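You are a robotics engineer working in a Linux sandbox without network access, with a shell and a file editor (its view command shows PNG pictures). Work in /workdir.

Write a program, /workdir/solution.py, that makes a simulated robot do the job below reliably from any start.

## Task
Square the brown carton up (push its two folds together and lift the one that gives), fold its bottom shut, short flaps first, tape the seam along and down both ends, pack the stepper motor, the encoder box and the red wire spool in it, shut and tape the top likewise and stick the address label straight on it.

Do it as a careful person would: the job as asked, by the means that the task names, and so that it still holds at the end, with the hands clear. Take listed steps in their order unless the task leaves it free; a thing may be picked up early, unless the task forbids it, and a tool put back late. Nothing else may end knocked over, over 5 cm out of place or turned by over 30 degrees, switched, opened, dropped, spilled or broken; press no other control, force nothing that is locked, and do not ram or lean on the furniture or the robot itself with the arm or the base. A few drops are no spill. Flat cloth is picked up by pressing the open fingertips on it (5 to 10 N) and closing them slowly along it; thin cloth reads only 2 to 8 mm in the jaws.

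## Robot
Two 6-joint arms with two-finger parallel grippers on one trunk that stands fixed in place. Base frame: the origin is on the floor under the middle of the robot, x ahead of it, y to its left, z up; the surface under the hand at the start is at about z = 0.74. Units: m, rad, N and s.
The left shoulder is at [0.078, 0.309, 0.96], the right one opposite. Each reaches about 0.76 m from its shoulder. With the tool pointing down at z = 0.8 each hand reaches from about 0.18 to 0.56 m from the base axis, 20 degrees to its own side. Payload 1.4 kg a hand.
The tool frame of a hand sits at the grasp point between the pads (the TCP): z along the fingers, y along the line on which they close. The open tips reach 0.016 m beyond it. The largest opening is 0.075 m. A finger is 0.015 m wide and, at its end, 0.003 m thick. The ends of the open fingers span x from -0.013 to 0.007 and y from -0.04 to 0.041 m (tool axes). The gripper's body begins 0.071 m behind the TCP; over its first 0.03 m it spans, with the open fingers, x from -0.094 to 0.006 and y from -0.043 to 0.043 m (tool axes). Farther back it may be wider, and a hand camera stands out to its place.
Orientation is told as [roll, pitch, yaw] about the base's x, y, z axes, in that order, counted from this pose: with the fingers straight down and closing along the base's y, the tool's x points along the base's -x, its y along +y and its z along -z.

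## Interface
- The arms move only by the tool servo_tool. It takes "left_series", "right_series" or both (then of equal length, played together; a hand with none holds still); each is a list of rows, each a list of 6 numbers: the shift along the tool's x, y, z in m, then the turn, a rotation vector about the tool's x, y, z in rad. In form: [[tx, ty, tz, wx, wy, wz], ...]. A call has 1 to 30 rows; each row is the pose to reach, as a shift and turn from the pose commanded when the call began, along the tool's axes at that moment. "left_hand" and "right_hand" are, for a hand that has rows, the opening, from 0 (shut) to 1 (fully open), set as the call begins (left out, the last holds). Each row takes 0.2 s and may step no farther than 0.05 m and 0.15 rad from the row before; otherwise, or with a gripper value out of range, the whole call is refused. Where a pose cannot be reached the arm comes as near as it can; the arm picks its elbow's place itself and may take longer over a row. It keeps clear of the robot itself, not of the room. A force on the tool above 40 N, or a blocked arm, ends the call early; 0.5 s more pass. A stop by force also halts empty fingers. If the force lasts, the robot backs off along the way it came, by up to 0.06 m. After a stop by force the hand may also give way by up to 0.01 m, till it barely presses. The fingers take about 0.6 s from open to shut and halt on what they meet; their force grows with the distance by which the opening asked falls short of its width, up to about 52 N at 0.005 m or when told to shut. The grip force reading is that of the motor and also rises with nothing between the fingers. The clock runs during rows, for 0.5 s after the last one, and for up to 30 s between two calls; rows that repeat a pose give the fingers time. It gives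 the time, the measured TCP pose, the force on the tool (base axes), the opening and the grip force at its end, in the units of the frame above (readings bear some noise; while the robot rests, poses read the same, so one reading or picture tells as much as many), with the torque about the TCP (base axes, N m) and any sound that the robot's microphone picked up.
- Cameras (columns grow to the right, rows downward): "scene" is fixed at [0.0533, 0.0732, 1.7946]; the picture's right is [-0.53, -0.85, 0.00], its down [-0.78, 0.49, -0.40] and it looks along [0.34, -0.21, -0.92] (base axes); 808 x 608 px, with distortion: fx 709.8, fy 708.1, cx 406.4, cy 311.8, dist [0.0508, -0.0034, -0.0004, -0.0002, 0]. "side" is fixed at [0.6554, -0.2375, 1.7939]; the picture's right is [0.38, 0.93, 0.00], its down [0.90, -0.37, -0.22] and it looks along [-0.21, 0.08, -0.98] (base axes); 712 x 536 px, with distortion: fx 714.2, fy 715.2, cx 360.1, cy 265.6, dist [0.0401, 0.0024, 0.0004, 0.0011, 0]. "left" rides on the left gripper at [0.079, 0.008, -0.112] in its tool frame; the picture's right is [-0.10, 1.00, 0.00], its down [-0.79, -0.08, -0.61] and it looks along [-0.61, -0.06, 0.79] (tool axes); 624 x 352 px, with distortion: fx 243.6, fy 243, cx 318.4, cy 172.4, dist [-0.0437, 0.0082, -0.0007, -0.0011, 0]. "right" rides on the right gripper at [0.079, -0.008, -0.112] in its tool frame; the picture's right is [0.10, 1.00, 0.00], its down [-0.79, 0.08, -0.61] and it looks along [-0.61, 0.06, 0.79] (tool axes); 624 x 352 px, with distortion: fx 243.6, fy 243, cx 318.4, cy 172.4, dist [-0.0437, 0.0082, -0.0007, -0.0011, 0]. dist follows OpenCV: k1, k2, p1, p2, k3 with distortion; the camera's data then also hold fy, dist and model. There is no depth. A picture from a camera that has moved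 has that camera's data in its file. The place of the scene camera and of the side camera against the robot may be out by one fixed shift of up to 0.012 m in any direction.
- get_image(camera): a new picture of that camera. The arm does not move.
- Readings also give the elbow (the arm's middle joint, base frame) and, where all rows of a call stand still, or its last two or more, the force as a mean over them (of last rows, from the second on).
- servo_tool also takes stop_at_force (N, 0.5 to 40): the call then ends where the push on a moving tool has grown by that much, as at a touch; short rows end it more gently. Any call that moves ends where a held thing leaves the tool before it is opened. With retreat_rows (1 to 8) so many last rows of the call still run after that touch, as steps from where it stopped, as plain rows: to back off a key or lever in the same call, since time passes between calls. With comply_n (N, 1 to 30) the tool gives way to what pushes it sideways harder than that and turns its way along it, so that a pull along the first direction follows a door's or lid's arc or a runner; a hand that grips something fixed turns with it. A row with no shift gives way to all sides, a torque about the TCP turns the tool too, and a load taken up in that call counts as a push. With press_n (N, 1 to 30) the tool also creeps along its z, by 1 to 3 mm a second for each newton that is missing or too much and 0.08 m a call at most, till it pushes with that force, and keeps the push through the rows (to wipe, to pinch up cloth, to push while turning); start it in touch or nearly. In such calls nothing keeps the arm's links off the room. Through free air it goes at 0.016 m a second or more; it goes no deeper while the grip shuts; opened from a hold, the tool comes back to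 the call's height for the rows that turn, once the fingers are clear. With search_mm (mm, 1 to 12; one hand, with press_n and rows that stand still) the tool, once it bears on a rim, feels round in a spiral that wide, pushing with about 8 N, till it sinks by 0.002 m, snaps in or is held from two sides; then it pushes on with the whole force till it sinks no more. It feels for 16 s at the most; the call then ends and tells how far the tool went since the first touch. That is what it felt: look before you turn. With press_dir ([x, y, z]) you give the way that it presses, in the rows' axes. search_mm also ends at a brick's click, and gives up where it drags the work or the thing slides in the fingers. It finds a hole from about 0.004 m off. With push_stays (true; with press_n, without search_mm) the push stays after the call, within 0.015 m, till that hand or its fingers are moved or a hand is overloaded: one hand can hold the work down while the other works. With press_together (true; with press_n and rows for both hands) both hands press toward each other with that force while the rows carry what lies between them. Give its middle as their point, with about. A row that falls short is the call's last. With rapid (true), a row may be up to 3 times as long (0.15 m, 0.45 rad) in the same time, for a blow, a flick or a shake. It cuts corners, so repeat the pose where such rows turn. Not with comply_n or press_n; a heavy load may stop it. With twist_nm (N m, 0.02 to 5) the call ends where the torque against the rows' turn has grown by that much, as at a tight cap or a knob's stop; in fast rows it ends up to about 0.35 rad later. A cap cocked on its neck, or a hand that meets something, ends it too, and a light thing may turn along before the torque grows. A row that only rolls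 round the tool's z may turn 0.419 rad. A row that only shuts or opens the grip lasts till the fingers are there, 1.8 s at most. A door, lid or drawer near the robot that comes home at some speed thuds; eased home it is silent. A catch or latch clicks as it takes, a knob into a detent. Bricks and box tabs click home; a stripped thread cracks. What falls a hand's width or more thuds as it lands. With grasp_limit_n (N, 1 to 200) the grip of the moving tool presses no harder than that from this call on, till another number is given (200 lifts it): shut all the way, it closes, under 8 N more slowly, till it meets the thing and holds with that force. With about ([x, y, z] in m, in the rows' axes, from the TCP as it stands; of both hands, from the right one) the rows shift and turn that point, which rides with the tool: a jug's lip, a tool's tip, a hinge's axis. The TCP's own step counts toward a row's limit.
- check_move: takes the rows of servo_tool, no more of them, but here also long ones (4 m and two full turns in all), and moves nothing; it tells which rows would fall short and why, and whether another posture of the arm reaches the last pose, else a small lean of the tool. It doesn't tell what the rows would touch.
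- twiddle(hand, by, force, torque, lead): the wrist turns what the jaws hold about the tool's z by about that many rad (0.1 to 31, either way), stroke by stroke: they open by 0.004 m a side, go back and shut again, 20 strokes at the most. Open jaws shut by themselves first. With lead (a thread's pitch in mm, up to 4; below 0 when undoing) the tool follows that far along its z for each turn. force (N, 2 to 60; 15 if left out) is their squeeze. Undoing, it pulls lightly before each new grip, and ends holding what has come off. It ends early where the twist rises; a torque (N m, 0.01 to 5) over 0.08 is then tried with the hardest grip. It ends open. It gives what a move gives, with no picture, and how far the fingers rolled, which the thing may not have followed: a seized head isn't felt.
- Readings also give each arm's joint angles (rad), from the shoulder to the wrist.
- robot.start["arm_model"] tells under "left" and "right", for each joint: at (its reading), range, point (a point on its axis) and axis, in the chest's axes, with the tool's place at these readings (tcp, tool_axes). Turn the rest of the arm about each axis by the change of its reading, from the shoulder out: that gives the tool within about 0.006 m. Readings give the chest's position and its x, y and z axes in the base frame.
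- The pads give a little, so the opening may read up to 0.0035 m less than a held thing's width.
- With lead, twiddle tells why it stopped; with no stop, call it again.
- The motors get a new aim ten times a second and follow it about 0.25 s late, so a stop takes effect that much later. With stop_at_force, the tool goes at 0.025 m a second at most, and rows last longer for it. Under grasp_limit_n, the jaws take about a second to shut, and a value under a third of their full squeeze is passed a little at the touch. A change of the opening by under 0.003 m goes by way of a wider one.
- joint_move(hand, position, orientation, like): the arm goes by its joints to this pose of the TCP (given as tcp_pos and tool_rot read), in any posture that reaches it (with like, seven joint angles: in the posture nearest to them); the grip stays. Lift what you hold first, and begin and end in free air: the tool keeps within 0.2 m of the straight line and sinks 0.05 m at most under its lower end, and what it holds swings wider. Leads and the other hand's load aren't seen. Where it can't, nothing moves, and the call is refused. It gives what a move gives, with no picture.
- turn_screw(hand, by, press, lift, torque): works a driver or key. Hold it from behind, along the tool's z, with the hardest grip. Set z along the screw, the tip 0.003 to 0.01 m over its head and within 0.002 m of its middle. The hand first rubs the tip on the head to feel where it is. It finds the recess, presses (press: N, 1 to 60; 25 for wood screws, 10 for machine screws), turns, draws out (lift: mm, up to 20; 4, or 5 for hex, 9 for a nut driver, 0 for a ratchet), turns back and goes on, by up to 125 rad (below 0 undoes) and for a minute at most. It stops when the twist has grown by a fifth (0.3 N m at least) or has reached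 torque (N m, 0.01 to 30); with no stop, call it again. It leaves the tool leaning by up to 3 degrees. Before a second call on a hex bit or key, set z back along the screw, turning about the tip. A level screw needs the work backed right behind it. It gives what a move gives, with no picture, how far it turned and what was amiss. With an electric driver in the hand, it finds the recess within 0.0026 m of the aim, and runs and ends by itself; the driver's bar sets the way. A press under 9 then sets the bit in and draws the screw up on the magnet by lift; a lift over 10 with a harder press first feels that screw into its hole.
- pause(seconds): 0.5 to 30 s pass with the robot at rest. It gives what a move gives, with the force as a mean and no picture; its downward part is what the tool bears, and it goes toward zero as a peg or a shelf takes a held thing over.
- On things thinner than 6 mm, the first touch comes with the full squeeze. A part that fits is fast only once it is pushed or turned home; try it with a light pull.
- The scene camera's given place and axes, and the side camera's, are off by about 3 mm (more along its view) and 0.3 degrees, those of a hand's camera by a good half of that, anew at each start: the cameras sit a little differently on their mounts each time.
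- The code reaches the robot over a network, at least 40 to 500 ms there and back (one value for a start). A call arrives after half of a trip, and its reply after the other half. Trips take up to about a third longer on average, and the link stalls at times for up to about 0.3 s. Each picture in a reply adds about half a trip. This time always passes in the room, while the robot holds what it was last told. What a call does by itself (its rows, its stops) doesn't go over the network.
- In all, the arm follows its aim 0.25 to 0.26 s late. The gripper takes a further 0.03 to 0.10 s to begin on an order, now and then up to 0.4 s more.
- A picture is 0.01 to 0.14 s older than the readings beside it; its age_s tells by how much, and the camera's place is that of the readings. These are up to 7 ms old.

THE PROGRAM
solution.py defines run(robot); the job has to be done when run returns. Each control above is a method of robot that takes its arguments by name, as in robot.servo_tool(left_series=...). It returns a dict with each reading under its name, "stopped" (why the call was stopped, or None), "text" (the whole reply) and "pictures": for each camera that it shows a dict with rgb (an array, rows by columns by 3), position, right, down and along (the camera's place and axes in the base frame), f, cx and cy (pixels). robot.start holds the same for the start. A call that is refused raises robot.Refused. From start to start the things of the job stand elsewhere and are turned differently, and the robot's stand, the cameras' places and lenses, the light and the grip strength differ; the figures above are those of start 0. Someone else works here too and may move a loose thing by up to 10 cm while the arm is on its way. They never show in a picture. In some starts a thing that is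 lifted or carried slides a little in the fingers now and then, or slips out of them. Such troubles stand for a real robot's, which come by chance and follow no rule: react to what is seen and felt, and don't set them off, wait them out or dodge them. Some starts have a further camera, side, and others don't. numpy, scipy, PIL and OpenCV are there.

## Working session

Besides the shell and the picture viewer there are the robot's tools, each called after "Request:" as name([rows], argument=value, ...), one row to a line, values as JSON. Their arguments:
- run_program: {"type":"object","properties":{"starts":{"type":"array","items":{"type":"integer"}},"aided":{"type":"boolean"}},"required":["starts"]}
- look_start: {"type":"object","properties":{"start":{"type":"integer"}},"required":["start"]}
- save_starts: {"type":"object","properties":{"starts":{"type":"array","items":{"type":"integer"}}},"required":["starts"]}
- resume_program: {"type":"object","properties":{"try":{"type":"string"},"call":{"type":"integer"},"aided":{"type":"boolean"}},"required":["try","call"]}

Start 0 reads:
t: 0.0
left_tcp_pos: [0.2817, 0.4299, 0.9624]
left_tool_rot: [0.016, 0.01, 0.002]
left_force: [0.0, 0.5, -0.2]
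left_torque: [-0.01, -0.01, -0.02]
left_finger_gap: 0.0749
left_grip_force: 0.1
left_joint angles: [-0.443, 0.094, 0.0, 1.798, 1.251, 1.588, -0.443]
left_elbow: [0.0981, 0.3182, 1.2228]
right_tcp_pos: [0.2984, -0.1508, 0.9689]
right_tool_rot: [0.011, -0.004, 0.0]
right_force: [0.7, -0.5, -0.3]
right_torque: [0.03, 0.01, 0.03]
right_finger_gap: 0.0752
right_grip_force: 0.0
right_joint angles: [0.482, 0.173, 0.0, 1.682, 1.279, 1.564, 0.482]
right_elbow: [0.119, -0.2678, 1.218]
chest position: [-0.0002, 0.0, 0.9599]
chest axes: [[1.0, 0.0004, 0.0], [-0.0004, 1.0, 0.0], [0.0, 0.0, 1.0]]
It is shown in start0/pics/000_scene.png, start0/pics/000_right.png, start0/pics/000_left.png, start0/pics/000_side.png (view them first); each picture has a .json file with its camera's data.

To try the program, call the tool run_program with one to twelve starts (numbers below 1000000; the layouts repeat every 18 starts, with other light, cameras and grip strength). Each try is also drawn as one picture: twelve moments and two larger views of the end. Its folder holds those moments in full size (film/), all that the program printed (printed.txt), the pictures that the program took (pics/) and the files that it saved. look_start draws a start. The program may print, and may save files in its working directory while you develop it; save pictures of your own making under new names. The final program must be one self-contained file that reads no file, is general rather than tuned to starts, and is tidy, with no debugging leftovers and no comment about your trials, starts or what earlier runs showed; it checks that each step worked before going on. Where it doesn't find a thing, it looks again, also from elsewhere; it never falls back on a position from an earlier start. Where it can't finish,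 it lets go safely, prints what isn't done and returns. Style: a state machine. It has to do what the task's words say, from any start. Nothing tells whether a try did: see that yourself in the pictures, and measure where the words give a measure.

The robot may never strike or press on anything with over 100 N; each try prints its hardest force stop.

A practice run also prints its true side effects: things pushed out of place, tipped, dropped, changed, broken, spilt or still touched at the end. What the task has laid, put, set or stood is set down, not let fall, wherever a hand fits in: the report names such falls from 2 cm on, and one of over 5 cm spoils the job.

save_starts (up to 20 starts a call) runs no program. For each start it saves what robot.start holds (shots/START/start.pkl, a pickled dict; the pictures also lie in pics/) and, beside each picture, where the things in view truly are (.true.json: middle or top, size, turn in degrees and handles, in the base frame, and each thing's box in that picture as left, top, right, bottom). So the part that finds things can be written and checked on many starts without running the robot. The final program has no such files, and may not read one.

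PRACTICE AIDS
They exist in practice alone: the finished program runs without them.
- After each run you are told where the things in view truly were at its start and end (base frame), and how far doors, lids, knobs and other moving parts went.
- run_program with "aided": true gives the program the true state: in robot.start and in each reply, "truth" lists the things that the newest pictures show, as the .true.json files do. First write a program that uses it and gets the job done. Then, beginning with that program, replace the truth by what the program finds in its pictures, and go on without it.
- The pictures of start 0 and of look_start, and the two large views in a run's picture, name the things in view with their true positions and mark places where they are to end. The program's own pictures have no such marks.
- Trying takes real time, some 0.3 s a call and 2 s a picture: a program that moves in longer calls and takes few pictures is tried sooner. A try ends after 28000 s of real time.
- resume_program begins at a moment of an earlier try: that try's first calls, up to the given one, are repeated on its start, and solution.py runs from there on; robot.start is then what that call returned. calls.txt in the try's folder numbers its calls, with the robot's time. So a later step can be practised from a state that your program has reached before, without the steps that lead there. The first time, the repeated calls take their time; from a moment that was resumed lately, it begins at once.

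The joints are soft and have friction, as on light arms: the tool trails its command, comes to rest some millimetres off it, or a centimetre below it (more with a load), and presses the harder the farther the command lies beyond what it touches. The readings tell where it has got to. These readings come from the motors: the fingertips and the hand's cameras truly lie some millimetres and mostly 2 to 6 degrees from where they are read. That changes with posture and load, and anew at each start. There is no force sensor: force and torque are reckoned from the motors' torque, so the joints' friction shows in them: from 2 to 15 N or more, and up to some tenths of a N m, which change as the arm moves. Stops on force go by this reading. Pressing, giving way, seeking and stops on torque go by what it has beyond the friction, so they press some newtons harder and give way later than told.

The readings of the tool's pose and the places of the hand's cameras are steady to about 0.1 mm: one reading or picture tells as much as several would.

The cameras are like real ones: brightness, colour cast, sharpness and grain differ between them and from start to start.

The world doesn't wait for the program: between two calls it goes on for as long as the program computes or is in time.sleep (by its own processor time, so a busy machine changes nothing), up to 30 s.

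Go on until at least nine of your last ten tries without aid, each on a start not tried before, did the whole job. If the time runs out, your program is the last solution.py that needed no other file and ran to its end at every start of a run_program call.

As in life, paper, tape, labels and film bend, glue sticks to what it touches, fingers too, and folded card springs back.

```bash
cd /workdir; ls -laR . | head -100; nproc; free -g; python3 -V
```

```text
.:
total 16
drwxr-xr-x  4 agent agent 4096 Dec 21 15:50 .
drwxr-xr-x 22 root  root  4096 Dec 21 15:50 ..
drwxr-xr-x  2 agent agent 4096 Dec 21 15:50 pics
drwxr-xr-x  3 agent agent 4096 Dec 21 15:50 start0

./pics:
total 8
drwxr-xr-x 2 agent agent 4096 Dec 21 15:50 .
drwxr-xr-x 4 agent agent 4096 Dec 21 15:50 ..

./start0:
total 12
drwxr-xr-x 3 agent agent 4096 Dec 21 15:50 .
drwxr-xr-x 4 agent agent 4096 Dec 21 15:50 ..
drwxr-xr-x 2 agent agent 4096 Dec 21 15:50 pics

./start0/pics:
total 1688
drwxr-xr-x 2 agent agent   4096 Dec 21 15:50 .
drwxr-xr-x 3 agent agent   4096 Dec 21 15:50 ..
-rw-r--r-- 1 agent agent    278 Jan  1  1970 000_left.json
-rw-r--r-- 1 agent agent 288686 Jan  1  1970 000_left.png
-rw-r--r-- 1 agent agent    279 Jan  1  1970 000_right.json
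-rw-r--r-- 1 agent agent 298577 Jan  1  1970 000_right.png
-rw-r--r-- 1 agent agent    278 Jan  1  1970 000_scene.json
-rw-r--r-- 1 agent agent 608473 Jan  1  1970 000_scene.png
-rw-r--r-- 1 agent agent    274 Jan  1  1970 000_side.json
-rw-r--r-- 1 agent agent 502472 Jan  1  1970 000_side.png
2
               total        used        free      shared  buff/cache   available
Mem:               3           0           3           0           0           3
Swap:              0           0           0
Python 3.13.15
```

View /workdir/start0/pics/000_scene.png

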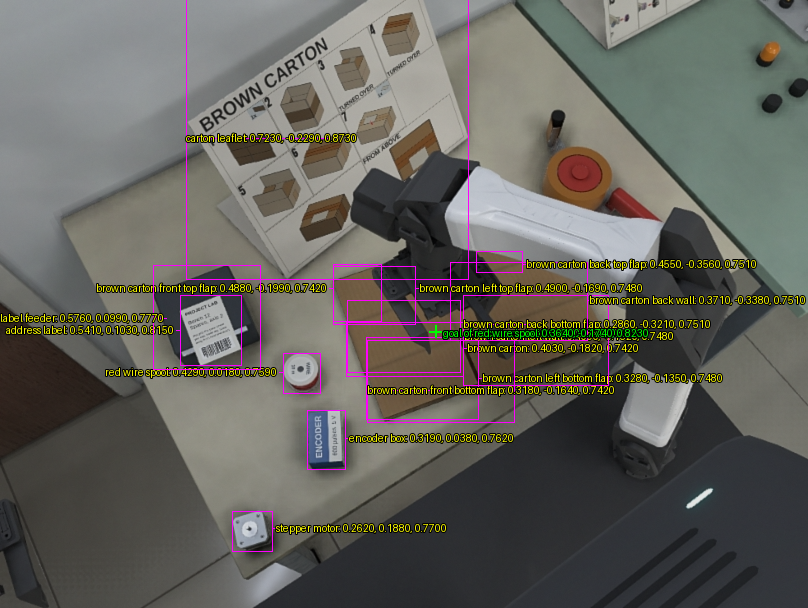

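View /workdir/start0/pics/000_side.png

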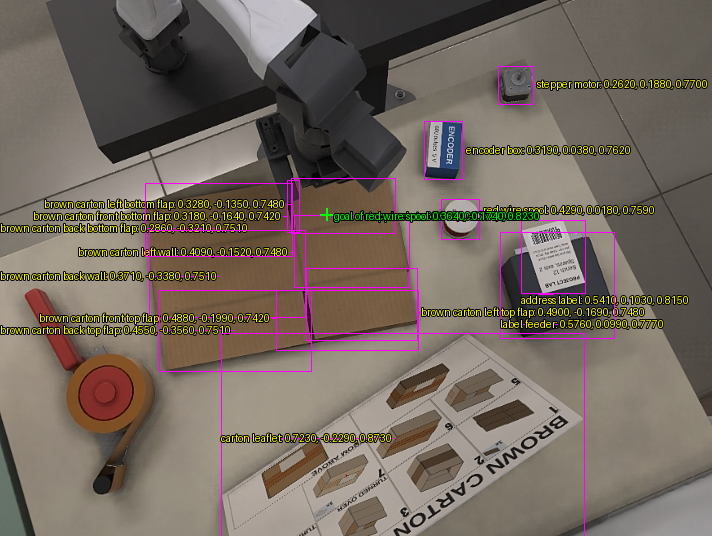

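View /workdir/start0/pics/000_left.png

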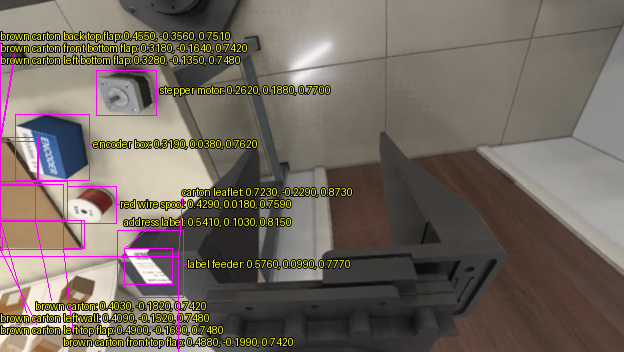

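View /workdir/start0/pics/000_right.png

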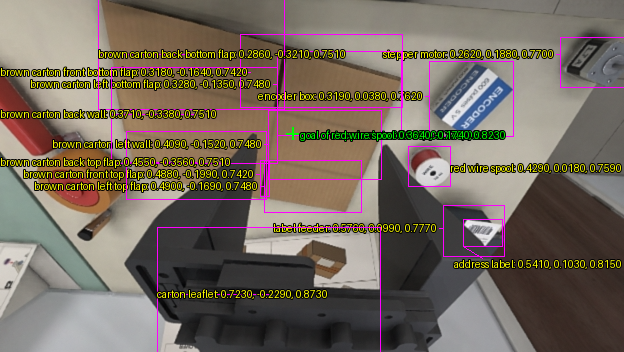

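Request:
save_starts(starts=[0,1,2,3,4,5,6,7,8,9,10,11,12,13,14,15,16,17])

```text
shots/0: start.pkl, pics/000_scene.true.json, pics/000_right.true.json, pics/000_left.true.json, pics/000_side.true.json
shots/1: start.pkl, pics/000_scene.true.json, pics/000_right.true.json, pics/000_left.true.json, pics/000_side.true.json
shots/2: start.pkl, pics/000_scene.true.json, pics/000_right.true.json, pics/000_left.true.json, pics/000_side.true.json
shots/3: start.pkl, pics/000_scene.true.json, pics/000_right.true.json, pics/000_left.true.json, pics/000_side.true.json
shots/4: start.pkl, pics/000_scene.true.json, pics/000_right.true.json, pics/000_left.true.json, pics/000_side.true.json
shots/5: start.pkl, pics/000_scene.true.json, pics/000_right.true.json, pics/000_left.true.json, pics/000_side.true.json
shots/6: start.pkl, pics/000_scene.true.json, pics/000_right.true.json, pics/000_left.true.json, pics/000_side.true.json
shots/7: start.pkl, pics/000_scene.true.json, pics/000_right.true.json, pics/000_left.true.json, pics/000_side.true.json
shots/8: start.pkl, pics/000_scene.true.json, pics/000_right.true.json, pics/000_left.true.json, pics/000_side.true.json
shots/9: start.pkl, pics/000_scene.true.json, pics/000_right.true.json, pics/000_left.true.json, pics/000_side.true.json
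shots/10: start.pkl, pics/000_scene.true.json, pics/000_right.true.json, pics/000_left.true.json, pics/000_side.true.json
shots/11: start.pkl, pics/000_scene.true.json, pics/000_right.true.json, pics/000_left.true.json, pics/000_side.true.json
shots/12: start.pkl, pics/000_scene.true.json, pics/000_right.true.json, pics/000_left.true.json, pics/000_side.true.json
shots/13: start.pkl, pics/000_scene.true.json, pics/000_right.true.json, pics/000_left.true.json, pics/000_side.true.json
shots/14: start.pkl, pics/000_scene.true.json, pics/000_right.true.json, pics/000_left.true.json, pics/000_side.true.json
shots/15: start.pkl, pics/000_scene.true.json, pics/000_right.true.json, pics/000_left.true.json, pics/000_side.true.json
shots/16: start.pkl, pics/000_scene.true.json, pics/000_right.true.json, pics/000_left.true.json, pics/000_side.true.json
shots/17: start.pkl, pics/000_scene.true.json, pics/000_right.true.json, pics/000_left.true.json, pics/000_side.true.json
```

```bash
cd /workdir; cat start0/pics/*.json; pip list 2>/dev/null
```

```text
{"position": [0.2049, 0.4354, 1.0752], "right": [0.0968, 0.9952, 0.0132], "down": [0.794, -0.0853, 0.6019], "along": [0.6001, -0.0477, -0.7984], "f": 243.6, "cx": 318.4, "cy": 172.4, "fy": 243.0, "dist": [-0.0437, 0.0082, -0.0007, -0.0011, 0], "model": "radial", "age_s": 0.032}{"position": [0.2193, -0.1594, 1.0812], "right": [-0.0981, 0.9951, 0.0094], "down": [0.7849, 0.0715, 0.6154], "along": [0.6118, 0.0677, -0.7881], "f": 243.6, "cx": 318.4, "cy": 172.4, "fy": 243.0, "dist": [-0.0437, 0.0082, -0.0007, -0.0011, 0], "model": "radial", "age_s": 0.033}{"position": [0.0533, 0.0732, 1.7946], "right": [-0.5302, -0.8479, 0.0], "down": [-0.7776, 0.4862, -0.3987], "along": [0.338, -0.2114, -0.9171], "f": 709.8, "cx": 406.4, "cy": 311.8, "fy":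 708.1, "dist": [0.0508, -0.0034, -0.0004, -0.0002, 0], "model": "radial", "age_s": 0.091}{"position": [0.6554, -0.2375, 1.7939], "right": [0.3776, 0.926, 0.0], "down": [0.9029, -0.3681, -0.2219], "along": [-0.2055, 0.0838, -0.9751], "f": 714.2, "cx": 360.1, "cy": 265.6, "fy": 715.2, "dist": [0.0401, 0.0024, 0.0004, 0.0011, 0], "model": "radial", "age_s": 0.045}
```

```bash
cd /workdir; ls shots/0 shots/0/pics; python3 -c "
import json
d=json.load(open('shots/0/pics/000_scene.true.json'))
print(json.dumps(d,indent=0).replace('\n',' '))
"; python3 -c "
import pickle
d=pickle.load(open('shots/0/start.pkl','rb'))
for k,v in d.items():
    if k=='pictures':
        for c,p in v.items(): print(c,{a:(b if a!='rgb' else b.shape) for a,b in p.items()})
    else: print(k,':',v)
"; python3 -c "
import numpy,scipy,cv2,PIL;print(numpy.__version__,scipy.__version__,cv2.__version__,PIL.__version__)
import importlib
for m in ['matplotlib','torch','sklearn','skimage','numba','mujoco']:
    try: importlib.import_module(m);print(m,'ok')
    except Exception as e: print(m,'no')
"; which gcc g++ cc
```

```text
shots/0:
pics
start.pkl

shots/0/pics:
000_left.json
000_left.png
000_left.true.json
000_right.json
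000_right.png
000_right.true.json
000_scene.json
000_scene.png
000_scene.true.json
000_side.json
000_side.png
000_side.true.json
{ "time_s": 0.0, "things": [ { "name": "brown carton", "centre": [ 0.403, -0.182, 0.742 ], "size": [ 0.22, 0.091, 0.004 ], "yaw": -102.0, "tilt": 0, "foot_top_z": [ 0.74, 0.743 ], "box": [ 346, 322, 463, 376 ] }, { "name": "stepper motor", "centre": [ 0.262, 0.188, 0.77 ], "size": [ 0.042, 0.042, 0.06 ], "yaw": -16.0, "tilt": 0, "foot_top_z": [ 0.74, 0.8 ], "box": [ 232, 511, 272, 551 ] }, { "name": "brown carton inside", "top": [ 0.364, -0.174, 0.823 ], "size": [ 0.208, 0.148 ], "yaw": -102.0 }, { "name": "encoder box", "centre": [ 0.319, 0.038, 0.762 ], "size": [ 0.075, 0.048, 0.045 ], "yaw": -28.0, "tilt": 0, "foot_top_z": [ 0.74, 0.785 ], "box": [ 307, 410, 345, 469 ] }, { "name": "red wire spool", "centre": [ 0.429, 0.018, 0.759 ], "size": [ 0.052, 0.052, 0.038 ], "yaw": 152.0, "tilt": 0, "foot_top_z": [ 0.74, 0.778 ], "box": [ 283, 353, 320, 393 ] }, { "name": "address label", "centre": [ 0.541, 0.103, 0.815 ], "size": [ 0.062, 0.095, 0.0 ], "yaw": -97.0, "tilt": 0, "foot_top_z": [ 0.814, 0.816 ], "box": [ 180, 295, 241, 365 ] }, { "name": "brown carton left bottom flap", "centre": [ 0.328, -0.135, 0.748 ], "handles": [ [ 0.292, -0.154, 0.749 ] ], "moves": "turns", "axis": [ -0.2, -0.98, 0.03 ], "pivot": [ 0.368, -0.144, 0.748 ], "now": 0.0, "shut_open": [ 90.0, 0.0 ], "box": [ 366, 337, 478, 419 ] }, { "name": "brown carton front bottom flap", "centre": [ 0.318, -0.164, 0.742 ], "handles": [ [ 0.294, -0.123, 0.742 ] ], "moves": "turns", "axis": [ 0.2, 0.98, 0.0 ], "pivot": [ 0.358, -0.172, 0.742 ], "now": 0.0, "shut_open": [ 90.0, 0.0 ], "box": [ 367, 340, 514, 422 ] }, { "name": "brown carton left wall", "centre": [ 0.409, -0.152, 0.748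 ], "moves": "turns", "axis": [ -0.98, 0.2, 0.0 ], "pivot": [ 0.393, -0.23, 0.749 ], "now": 2.0, "shut_open": [ 90.0, 0.0 ], "box": [ 347, 300, 460, 372 ] }, { "name": "brown carton back bottom flap", "centre": [ 0.286, -0.321, 0.751 ], "handles": [ [ 0.247, -0.349, 0.751 ] ], "moves": "turns", "axis": [ -0.2, -0.98, 0.0 ], "pivot": [ 0.326, -0.329, 0.751 ], "now": 0.0, "shut_open": [ 90.0, 0.0 ], "box": [ 463, 295, 608, 385 ] }, { "name": "brown carton back wall", "centre": [ 0.371, -0.338, 0.751 ], "moves": "turns", "axis": [ -0.98, 0.2, 0.0 ], "pivot": [ 0.349, -0.446, 0.749 ], "now": 178.0, "shut_open": [ 90.0, 0.0 ], "box": [ 450, 262, 587, 340 ] }, { "name": "brown carton left top flap", "centre": [ 0.49, -0.169, 0.748 ], "handles": [ [ 0.521, -0.175, 0.748 ] ], "moves": "turns", "axis": [ 0.2, 0.98, -0.03 ], "pivot": [ 0.45, -0.16, 0.748 ], "now": 0.0, "shut_open": [ 90.0, 0.0 ], "box": [ 333, 266, 415, 324 ] }, { "name": "brown carton front top flap", "centre": [ 0.488, -0.199, 0.742 ], "handles": [ [ 0.519, -0.205, 0.742 ] ], "moves": "turns", "axis": [ -0.2, -0.98, 0.0 ], "pivot": [ 0.448, -0.191, 0.742 ], "now": 0.0, "shut_open": [ 90.0, 0.0 ], "box": [ 333, 264, 381, 321 ] }, { "name": "brown carton back top flap", "centre": [ 0.455, -0.356, 0.751 ], "handles": [ [ 0.487, -0.362, 0.751 ] ], "moves": "turns", "axis": [ 0.2, 0.98, 0.0 ], "pivot": [ 0.416, -0.347, 0.751 ], "now": 0.0, "shut_open": [ 90.0, 0.0 ], "box": [ 476, 251, 522, 272 ] }, { "name": "label feeder", "centre": [ 0.576, 0.099, 0.777 ], "size": [ 0.12, 0.118, 0.075 ], "yaw": -97.0, "tilt": 0, "foot_top_z": [ 0.74, 0.815 ], "box": [ 153, 265, 260, 369 ] }, { "name": "carton leaflet", "centre": [ 0.723, -0.229, 0.873 ], "size": [ 0.42, 0.193, 0.265 ], "yaw": -79.0, "tilt": 0, "foot_top_z": [ 0.74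, 1.005 ], "box": [ 186, -3, 468, 279 ] } ] }
stopped : None
text : t: 0.0
left_tcp_pos: [0.2817, 0.4299, 0.9624]
left_tool_rot: [0.016, 0.01, 0.002]
left_force: [0.0, 0.5, -0.2]
left_torque: [-0.01, -0.01, -0.02]
left_finger_gap: 0.0749
left_grip_force: 0.1
left_joint angles: [-0.443, 0.094, 0.0, 1.798, 1.251, 1.588, -0.443]
left_elbow: [0.0981, 0.3182, 1.2228]
right_tcp_pos: [0.2984, -0.1508, 0.9689]
right_tool_rot: [0.011, -0.004, 0.0]
right_force: [0.7, -0.5, -0.3]
right_torque: [0.03, 0.01, 0.03]
right_finger_gap: 0.0752
right_grip_force: 0.0
right_joint angles: [0.482, 0.173, 0.0, 1.682, 1.279, 1.564, 0.482]
right_elbow: [0.119, -0.2678, 1.218]
chest position: [-0.0002, 0.0, 0.9599]
chest axes: [[1.0, 0.0004, 0.0], [-0.0004, 1.0, 0.0], [0.0, 0.0, 1.0]]
t : 0.0
left_tcp_pos : [0.2817, 0.4299, 0.9624]
left_tool_rot : [0.016, 0.01, 0.002]
left_force : [0.0, 0.5, -0.2]
left_torque : [-0.01, -0.01, -0.02]
left_finger_gap : 0.0749
left_grip_force : 0.1
left_joint angles : [-0.443, 0.094, 0.0, 1.798, 1.251, 1.588, -0.443]
left_elbow : [0.0981, 0.3182, 1.2228]
right_tcp_pos : [0.2984, -0.1508, 0.9689]
right_tool_rot : [0.011, -0.004, 0.0]
right_force : [0.7, -0.5, -0.3]
right_torque : [0.03, 0.01, 0.03]
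right_finger_gap : 0.0752
right_grip_force : 0.0
right_joint angles : [0.482, 0.173, 0.0, 1.682, 1.279, 1.564, 0.482]
right_elbow : [0.119, -0.2678, 1.218]
chest position : [-0.0002, 0.0, 0.9599]
chest axes : [[1.0, 0.0004, 0.0], [-0.0004, 1.0, 0.0], [0.0, 0.0, 1.0]]
scene {'position': array([0.0533, 0.0732, 1.7946]), 'right': array([-0.5302, -0.8479,  0.    ]), 'down': array([-0.7776,  0.4862, -0.3987]), 'along': array([ 0.338 , -0.2114, -0.9171]), 'f': 709.8, 'cx': 406.4, 'cy': 311.8, 'fy': 708.1, 'dist': array([ 0.0508, -0.0034, -0.0004, -0.0002,  0.    ]), 'model': 'radial', 'age_s': 0.091, 'rgb': (608, 808, 3)}
right {'position': array([ 0.2193, -0.1594,  1.0812]), 'right': array([-0.0981,  0.9951,  0.0094]), 'down': array([0.7849, 0.0715, 0.6154]), 'along': array([ 0.6118,  0.0677, -0.7881]), 'f': 243.6, 'cx': 318.4, 'cy': 172.4, 'fy': 243.0, 'dist': array([-0.0437,  0.0082, -0.0007, -0.0011,  0.    ]), 'model': 'radial', 'age_s': 0.033, 'rgb': (352, 624, 3)}
left {'position': array([0.2049, 0.4354, 1.0752]), 'right': array([0.0968, 0.9952, 0.0132]), 'down': array([ 0.794 , -0.0853,  0.6019]), 'along': array([ 0.6001, -0.0477, -0.7984]), 'f': 243.6, 'cx': 318.4, 'cy': 172.4, 'fy': 243.0, 'dist': array([-0.0437,  0.0082, -0.0007, -0.0011,  0.    ]), 'model': 'radial', 'age_s': 0.032, 'rgb': (352, 624, 3)}
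side {'position': array([ 0.6554, -0.2375,  1.7939]), 'right': array([0.3776, 0.926 , 0.    ]), 'down': array([ 0.9029, -0.3681, -0.2219]), 'along': array([-0.2055,  0.0838, -0.9751]), 'f': 714.2, 'cx': 360.1, 'cy': 265.6, 'fy': 715.2, 'dist': array([0.0401, 0.0024, 0.0004, 0.0011, 0.    ]), 'model': 'radial', 'age_s': 0.045, 'rgb': (536, 712, 3)}
arm_model : {'left': {'at': [-0.44366, 0.0946, 0.0, 1.79821, 1.2514, 1.58912, -0.44314], 'range': [[-2.58309, 3.01942], [-1.53589, 2.05949], [0.0, 0.0], [0.03491, 3.05433], [-1.53589, 1.53589], [0.03491, 3.10669], [-2.05949, 2.05949]], 'point': [[0.06, 0.3, -0.0409], [0.0781, 0.3086, 0.0], [0.0781, 0.3086, 0.0], [0.1006, 0.3193, 0.2628], [0.3277, 0.4272, 0.2422], [0.3631, 0.4441, 0.1681], [0.3271, 0.4277, 0.1329]], 'axis': [[0.0, 0.0, -1.0], [-0.4293, 0.9032, 0.0], [0.0, 0.0, 0.0], [-0.4293, 0.9032, 0.0], [-0.4293, 0.9032, 0.0], [0.9032, 0.4293, -0.0028], [0.0103, -0.0153, 0.9998]], 'slides': [False, False, False, False, False, False, False], 'tcp': [0.2818, 0.4296, 0.0024], 'tool_axes': [[-0.9999, -0.0006, 0.0103], [-0.0005, 0.9999, 0.0153], [-0.0103, 0.0153, -0.9998]]}, 'right': {'at': [0.48171, 0.17244, 0.0, 1.68162, 1.2788, 1.56329, 0.48136], 'range': [[-2.58309, 3.01942], [-1.53589, 2.05949], [0.0, 0.0], [0.03491, 3.05433], [-1.53589, 1.53589], [0.03491, 3.10669], [-2.05949, 2.05949]], 'point': [[0.06, -0.3, -0.0409], [0.0777, -0.2907, 0.0], [0.0777, -0.2907, 0.0], [0.1179, -0.2697, 0.2601], [0.3412, -0.153, 0.2492], [0.3768, -0.1344, 0.1755], [0.3419, -0.1523, 0.1399]], 'axis': [[0.0, 0.0, 1.0], [-0.4633, 0.8862, 0.0], [0.0, 0.0, 0.0], [-0.4633, 0.8862, 0.0], [-0.4633, 0.8862, 0.0], [-0.8862, -0.4633, -0.0086], [0.0041, 0.0107, -0.9999]], 'slides': [False, False, False, False, False, False, False], 'tcp': [0.2984, -0.1509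, 0.0087], 'tool_axes': [[-1.0, -0.0004, -0.0041], [-0.0004, 0.9999, 0.0106], [0.0041, 0.0107, -0.9999]]}}
2.3.5 1.16.1 4.12.0 12.3.0
matplotlib no
torch no
sklearn no
skimage no
numba no
mujoco okwhich: no gcc in (/usr/local/sbin:/usr/local/bin:/usr/sbin:/usr/bin:/sbin:/bin)
which: no g++ in (/usr/local/sbin:/usr/local/bin:/usr/sbin:/usr/bin:/sbin:/bin)
which: no cc in (/usr/local/sbin:/usr/local/bin:/usr/sbin:/usr/bin:/sbin:/bin)
```

```bash
cd /workdir; mkdir -p v tools; cat > tools/mont.py <<'EOF'
import sys,cv2,numpy as np
def mont(files,out,cols=3,scale=1.0,labels=None):
    ims=[cv2.imread(f) if isinstance(f,str) else f for f in files]
    ims=[cv2.resize(i,None,fx=scale,fy=scale,interpolation=cv2.INTER_AREA if scale<1 else cv2.INTER_CUBIC) for i in ims]
    h=max(i.shape[0] for i in ims);w=max(i.shape[1] for i in ims)
    rows=(len(ims)+cols-1)//cols
    M=np.zeros((rows*h,cols*w,3),np.uint8)
    for k,i in enumerate(ims):
        r,c=divmod(k,cols);M[r*h:r*h+i.shape[0],c*w:c*w+i.shape[1]]=i
        t=labels[k] if labels else (files[k][-28:] if isinstance(files[k],str) else str(k))
        cv2.putText(M,t,(c*w+3,r*h+14),0,0.45,(0,255,255),1)
    cv2.imwrite(out,M)
if __name__=='__main__':
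    mont(sys.argv[4:],sys.argv[1],int(sys.argv[2]),float(sys.argv[3]))
EOF
python3 tools/mont.py v/a.png 3 0.8 shots/{0,1,2,3,4,5,6,7,8}/pics/000_scene.png; python3 tools/mont.py v/b.png 3 0.8 shots/{9,10,11,12,13,14,15,16,17}/pics/000_scene.png
```

```text
(no output)
```

View /workdir/v/a.png

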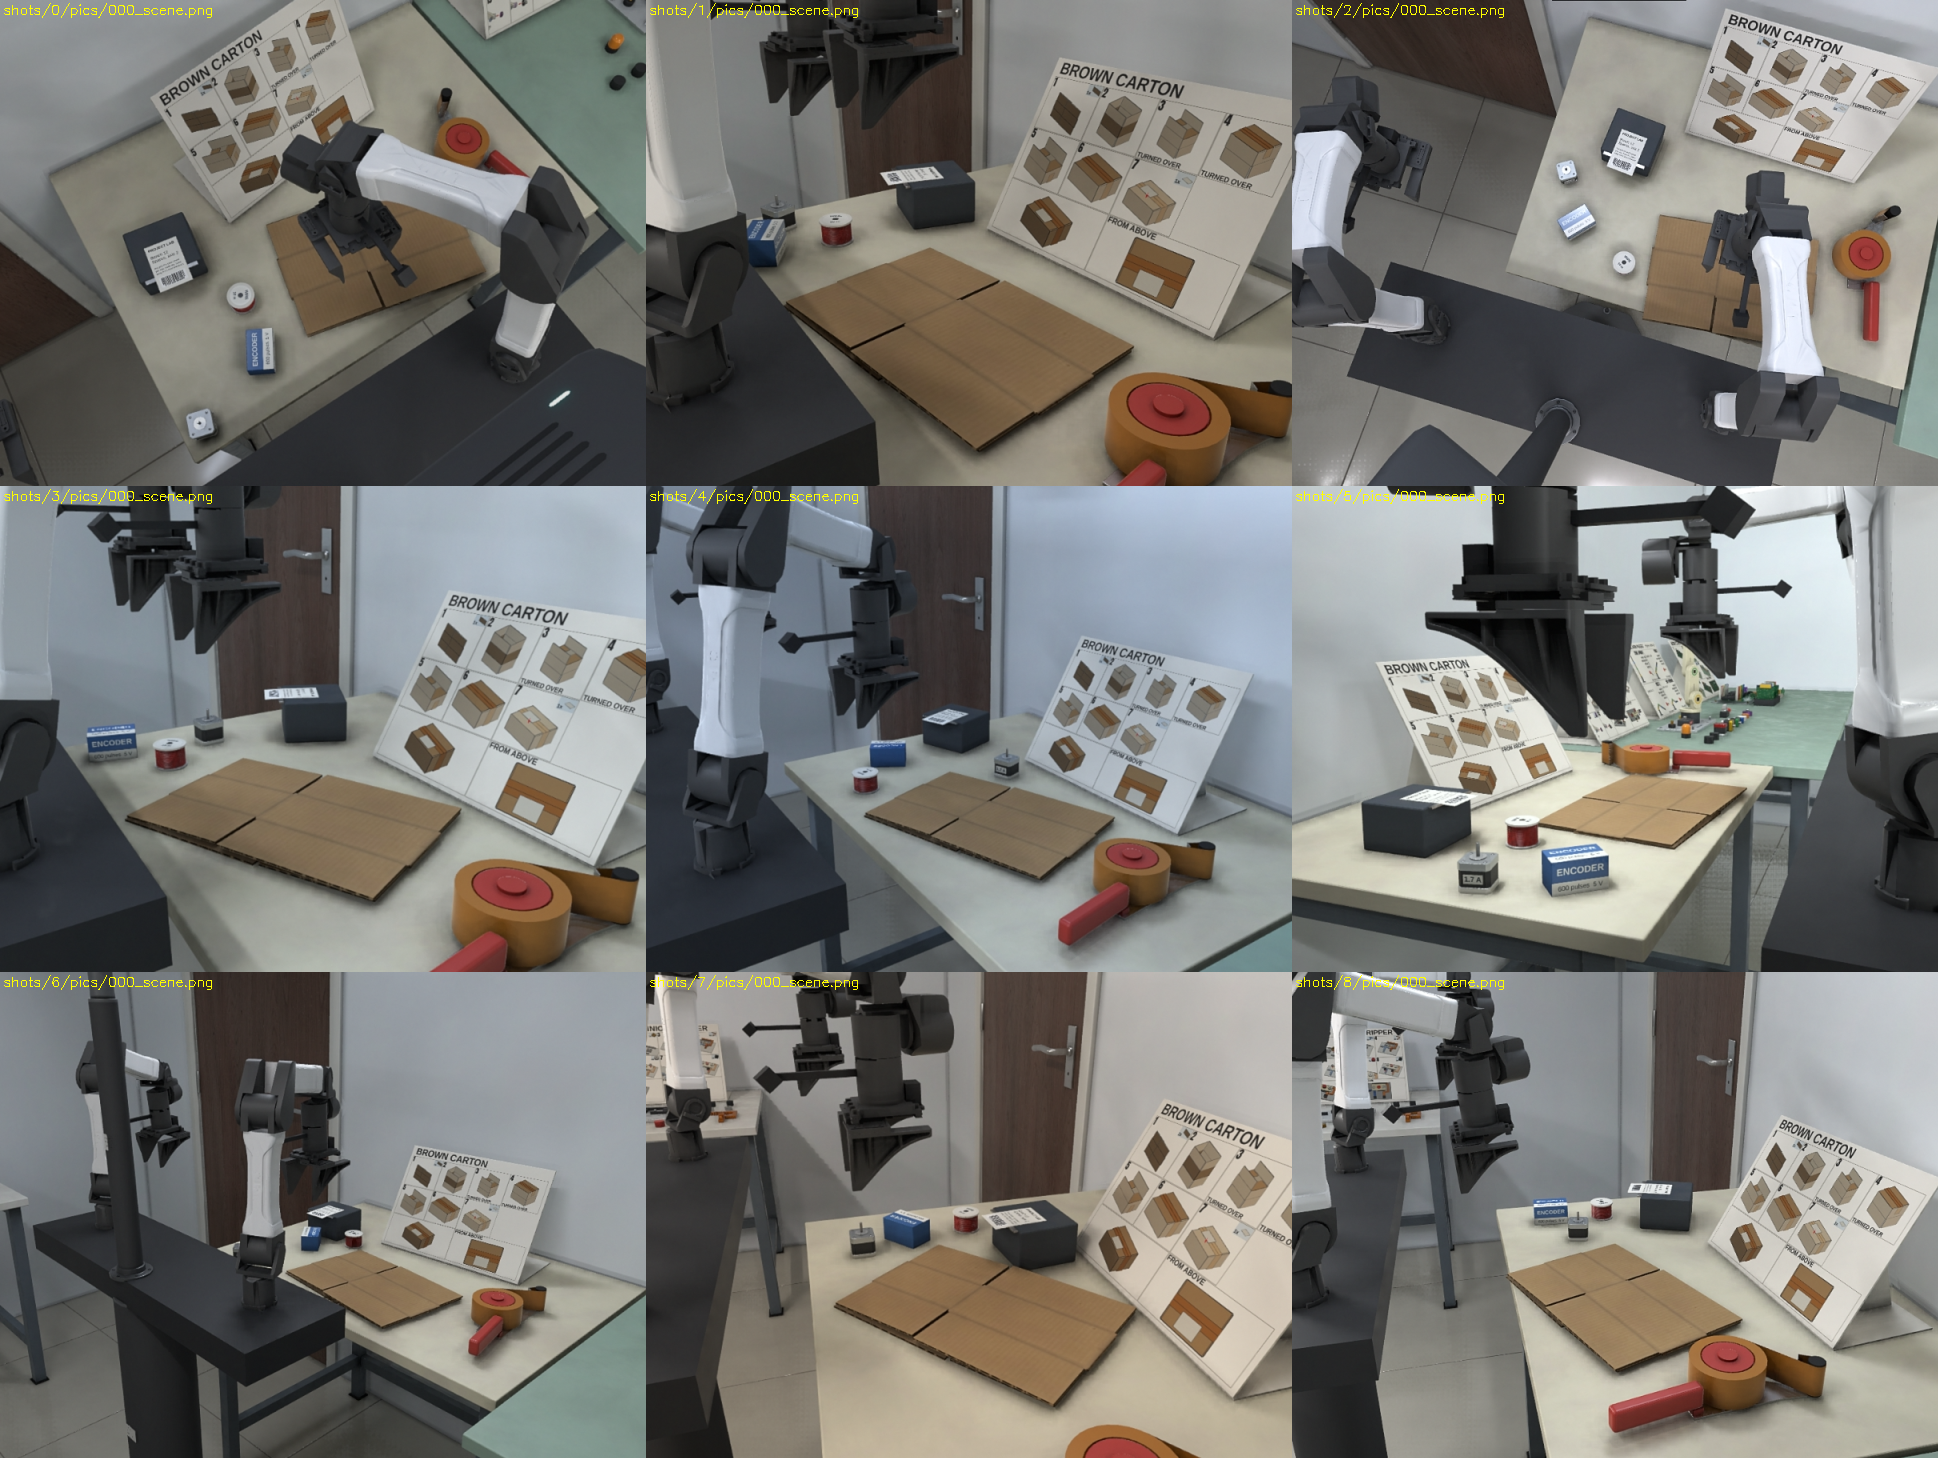

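View /workdir/v/b.png

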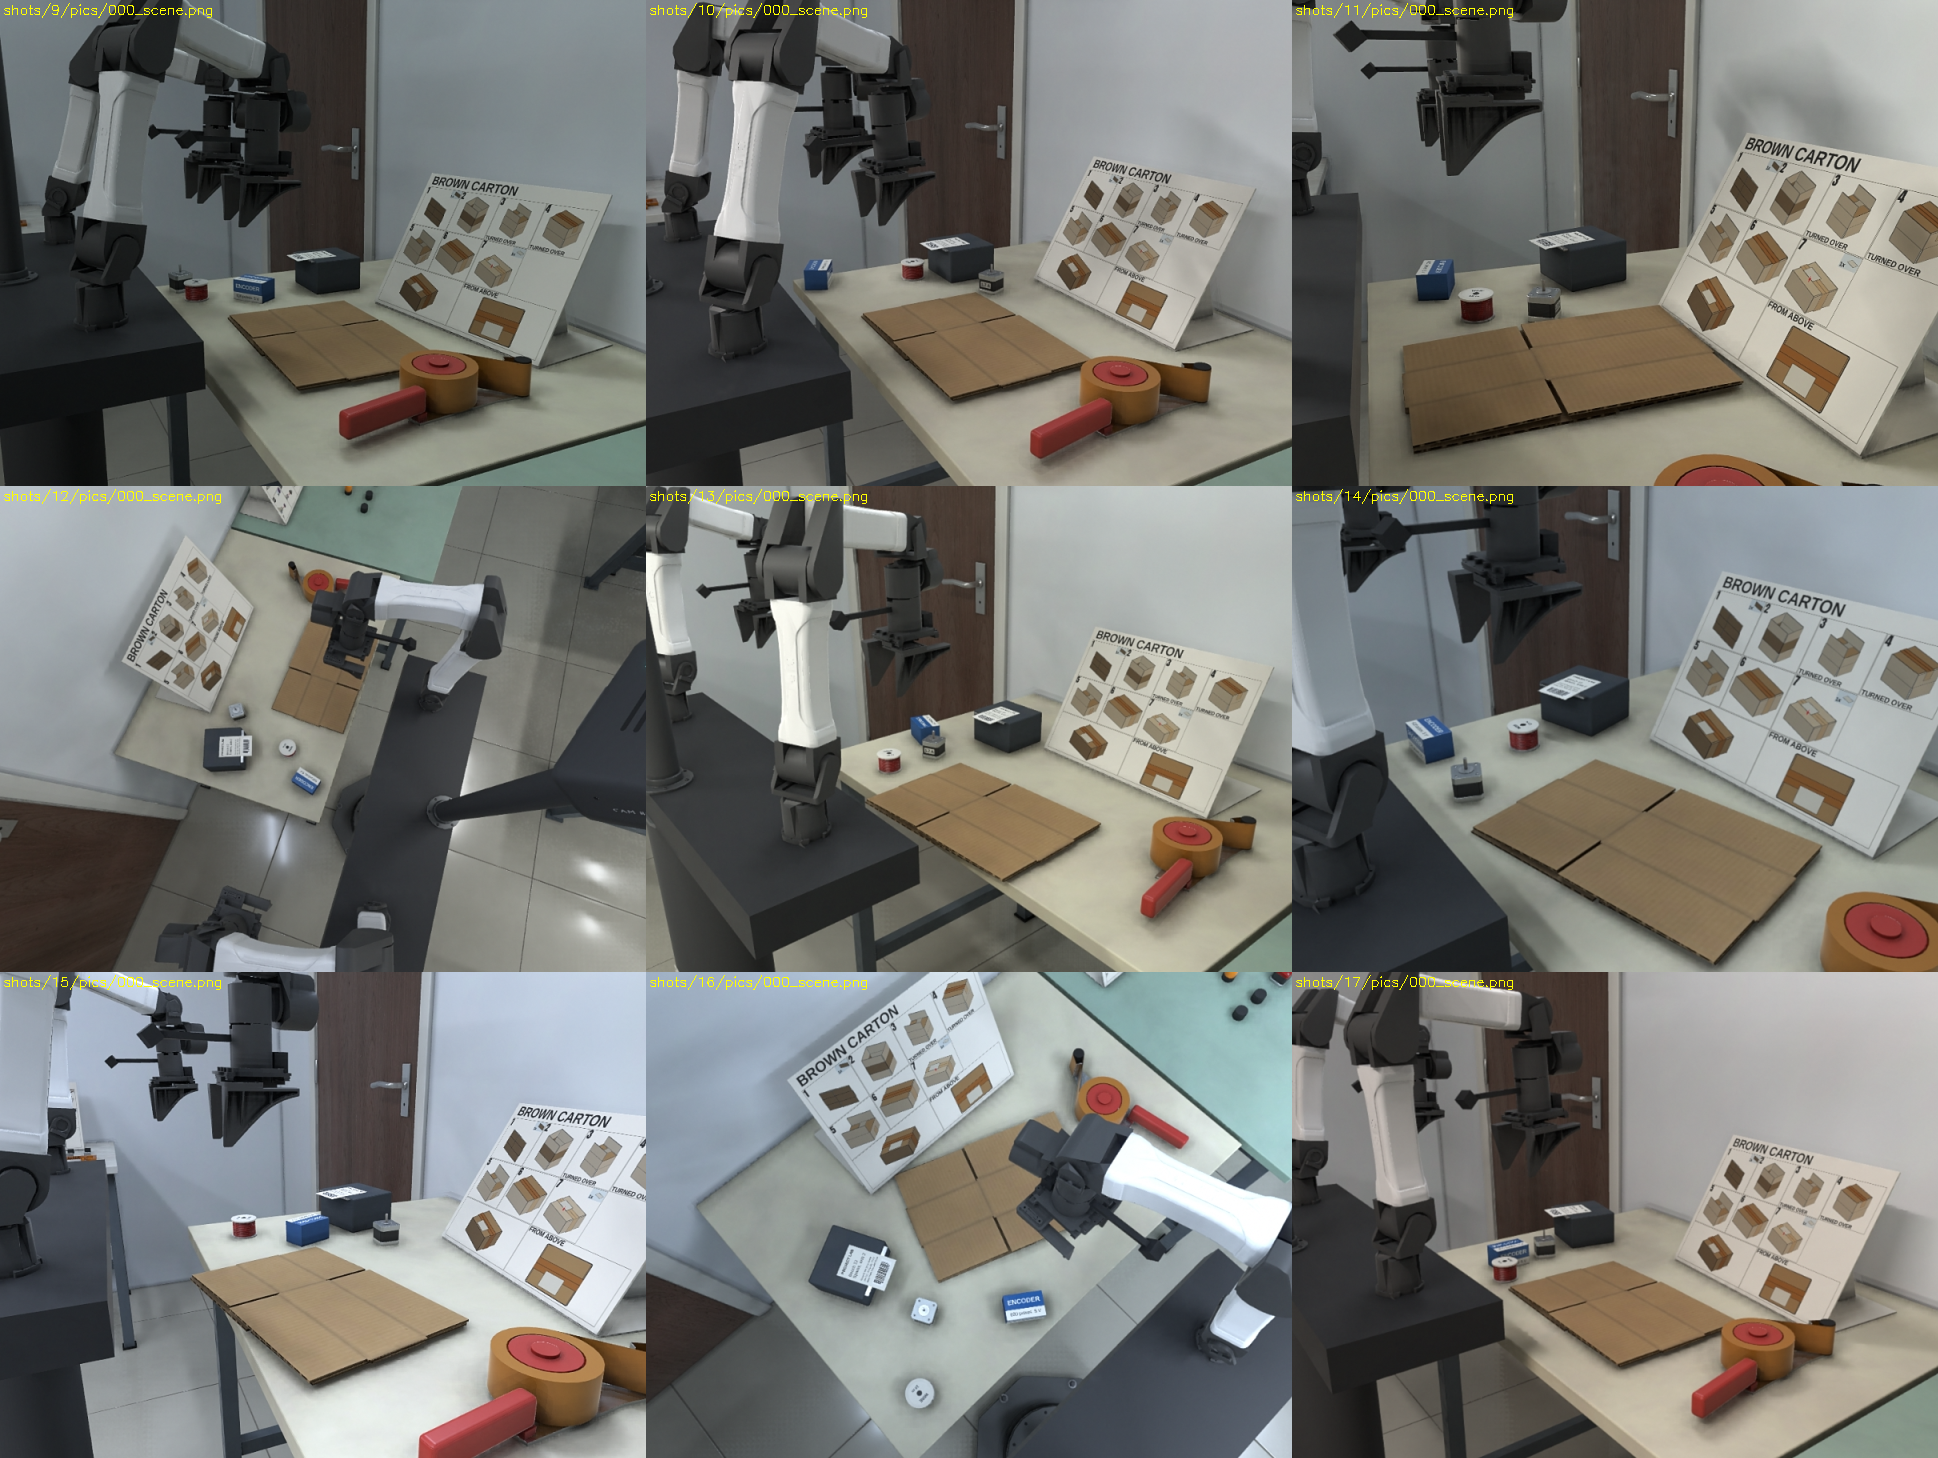

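```bash
cd /workdir; python3 tools/mont.py v/a.png 4 0.65 shots/{0,1,2,3,4,5,6,7,8,9,10,11,12,13,14,15,16,17}/pics/000_side.png; python3 -c "
import cv2
i=cv2.imread('shots/1/pics/000_scene.png')[60:440,420:808];cv2.imwrite('v/b.png',cv2.resize(i,None,fx=3.2,fy=3.2,interpolation=cv2.INTER_CUBIC))"
```

```text
(no output)
```

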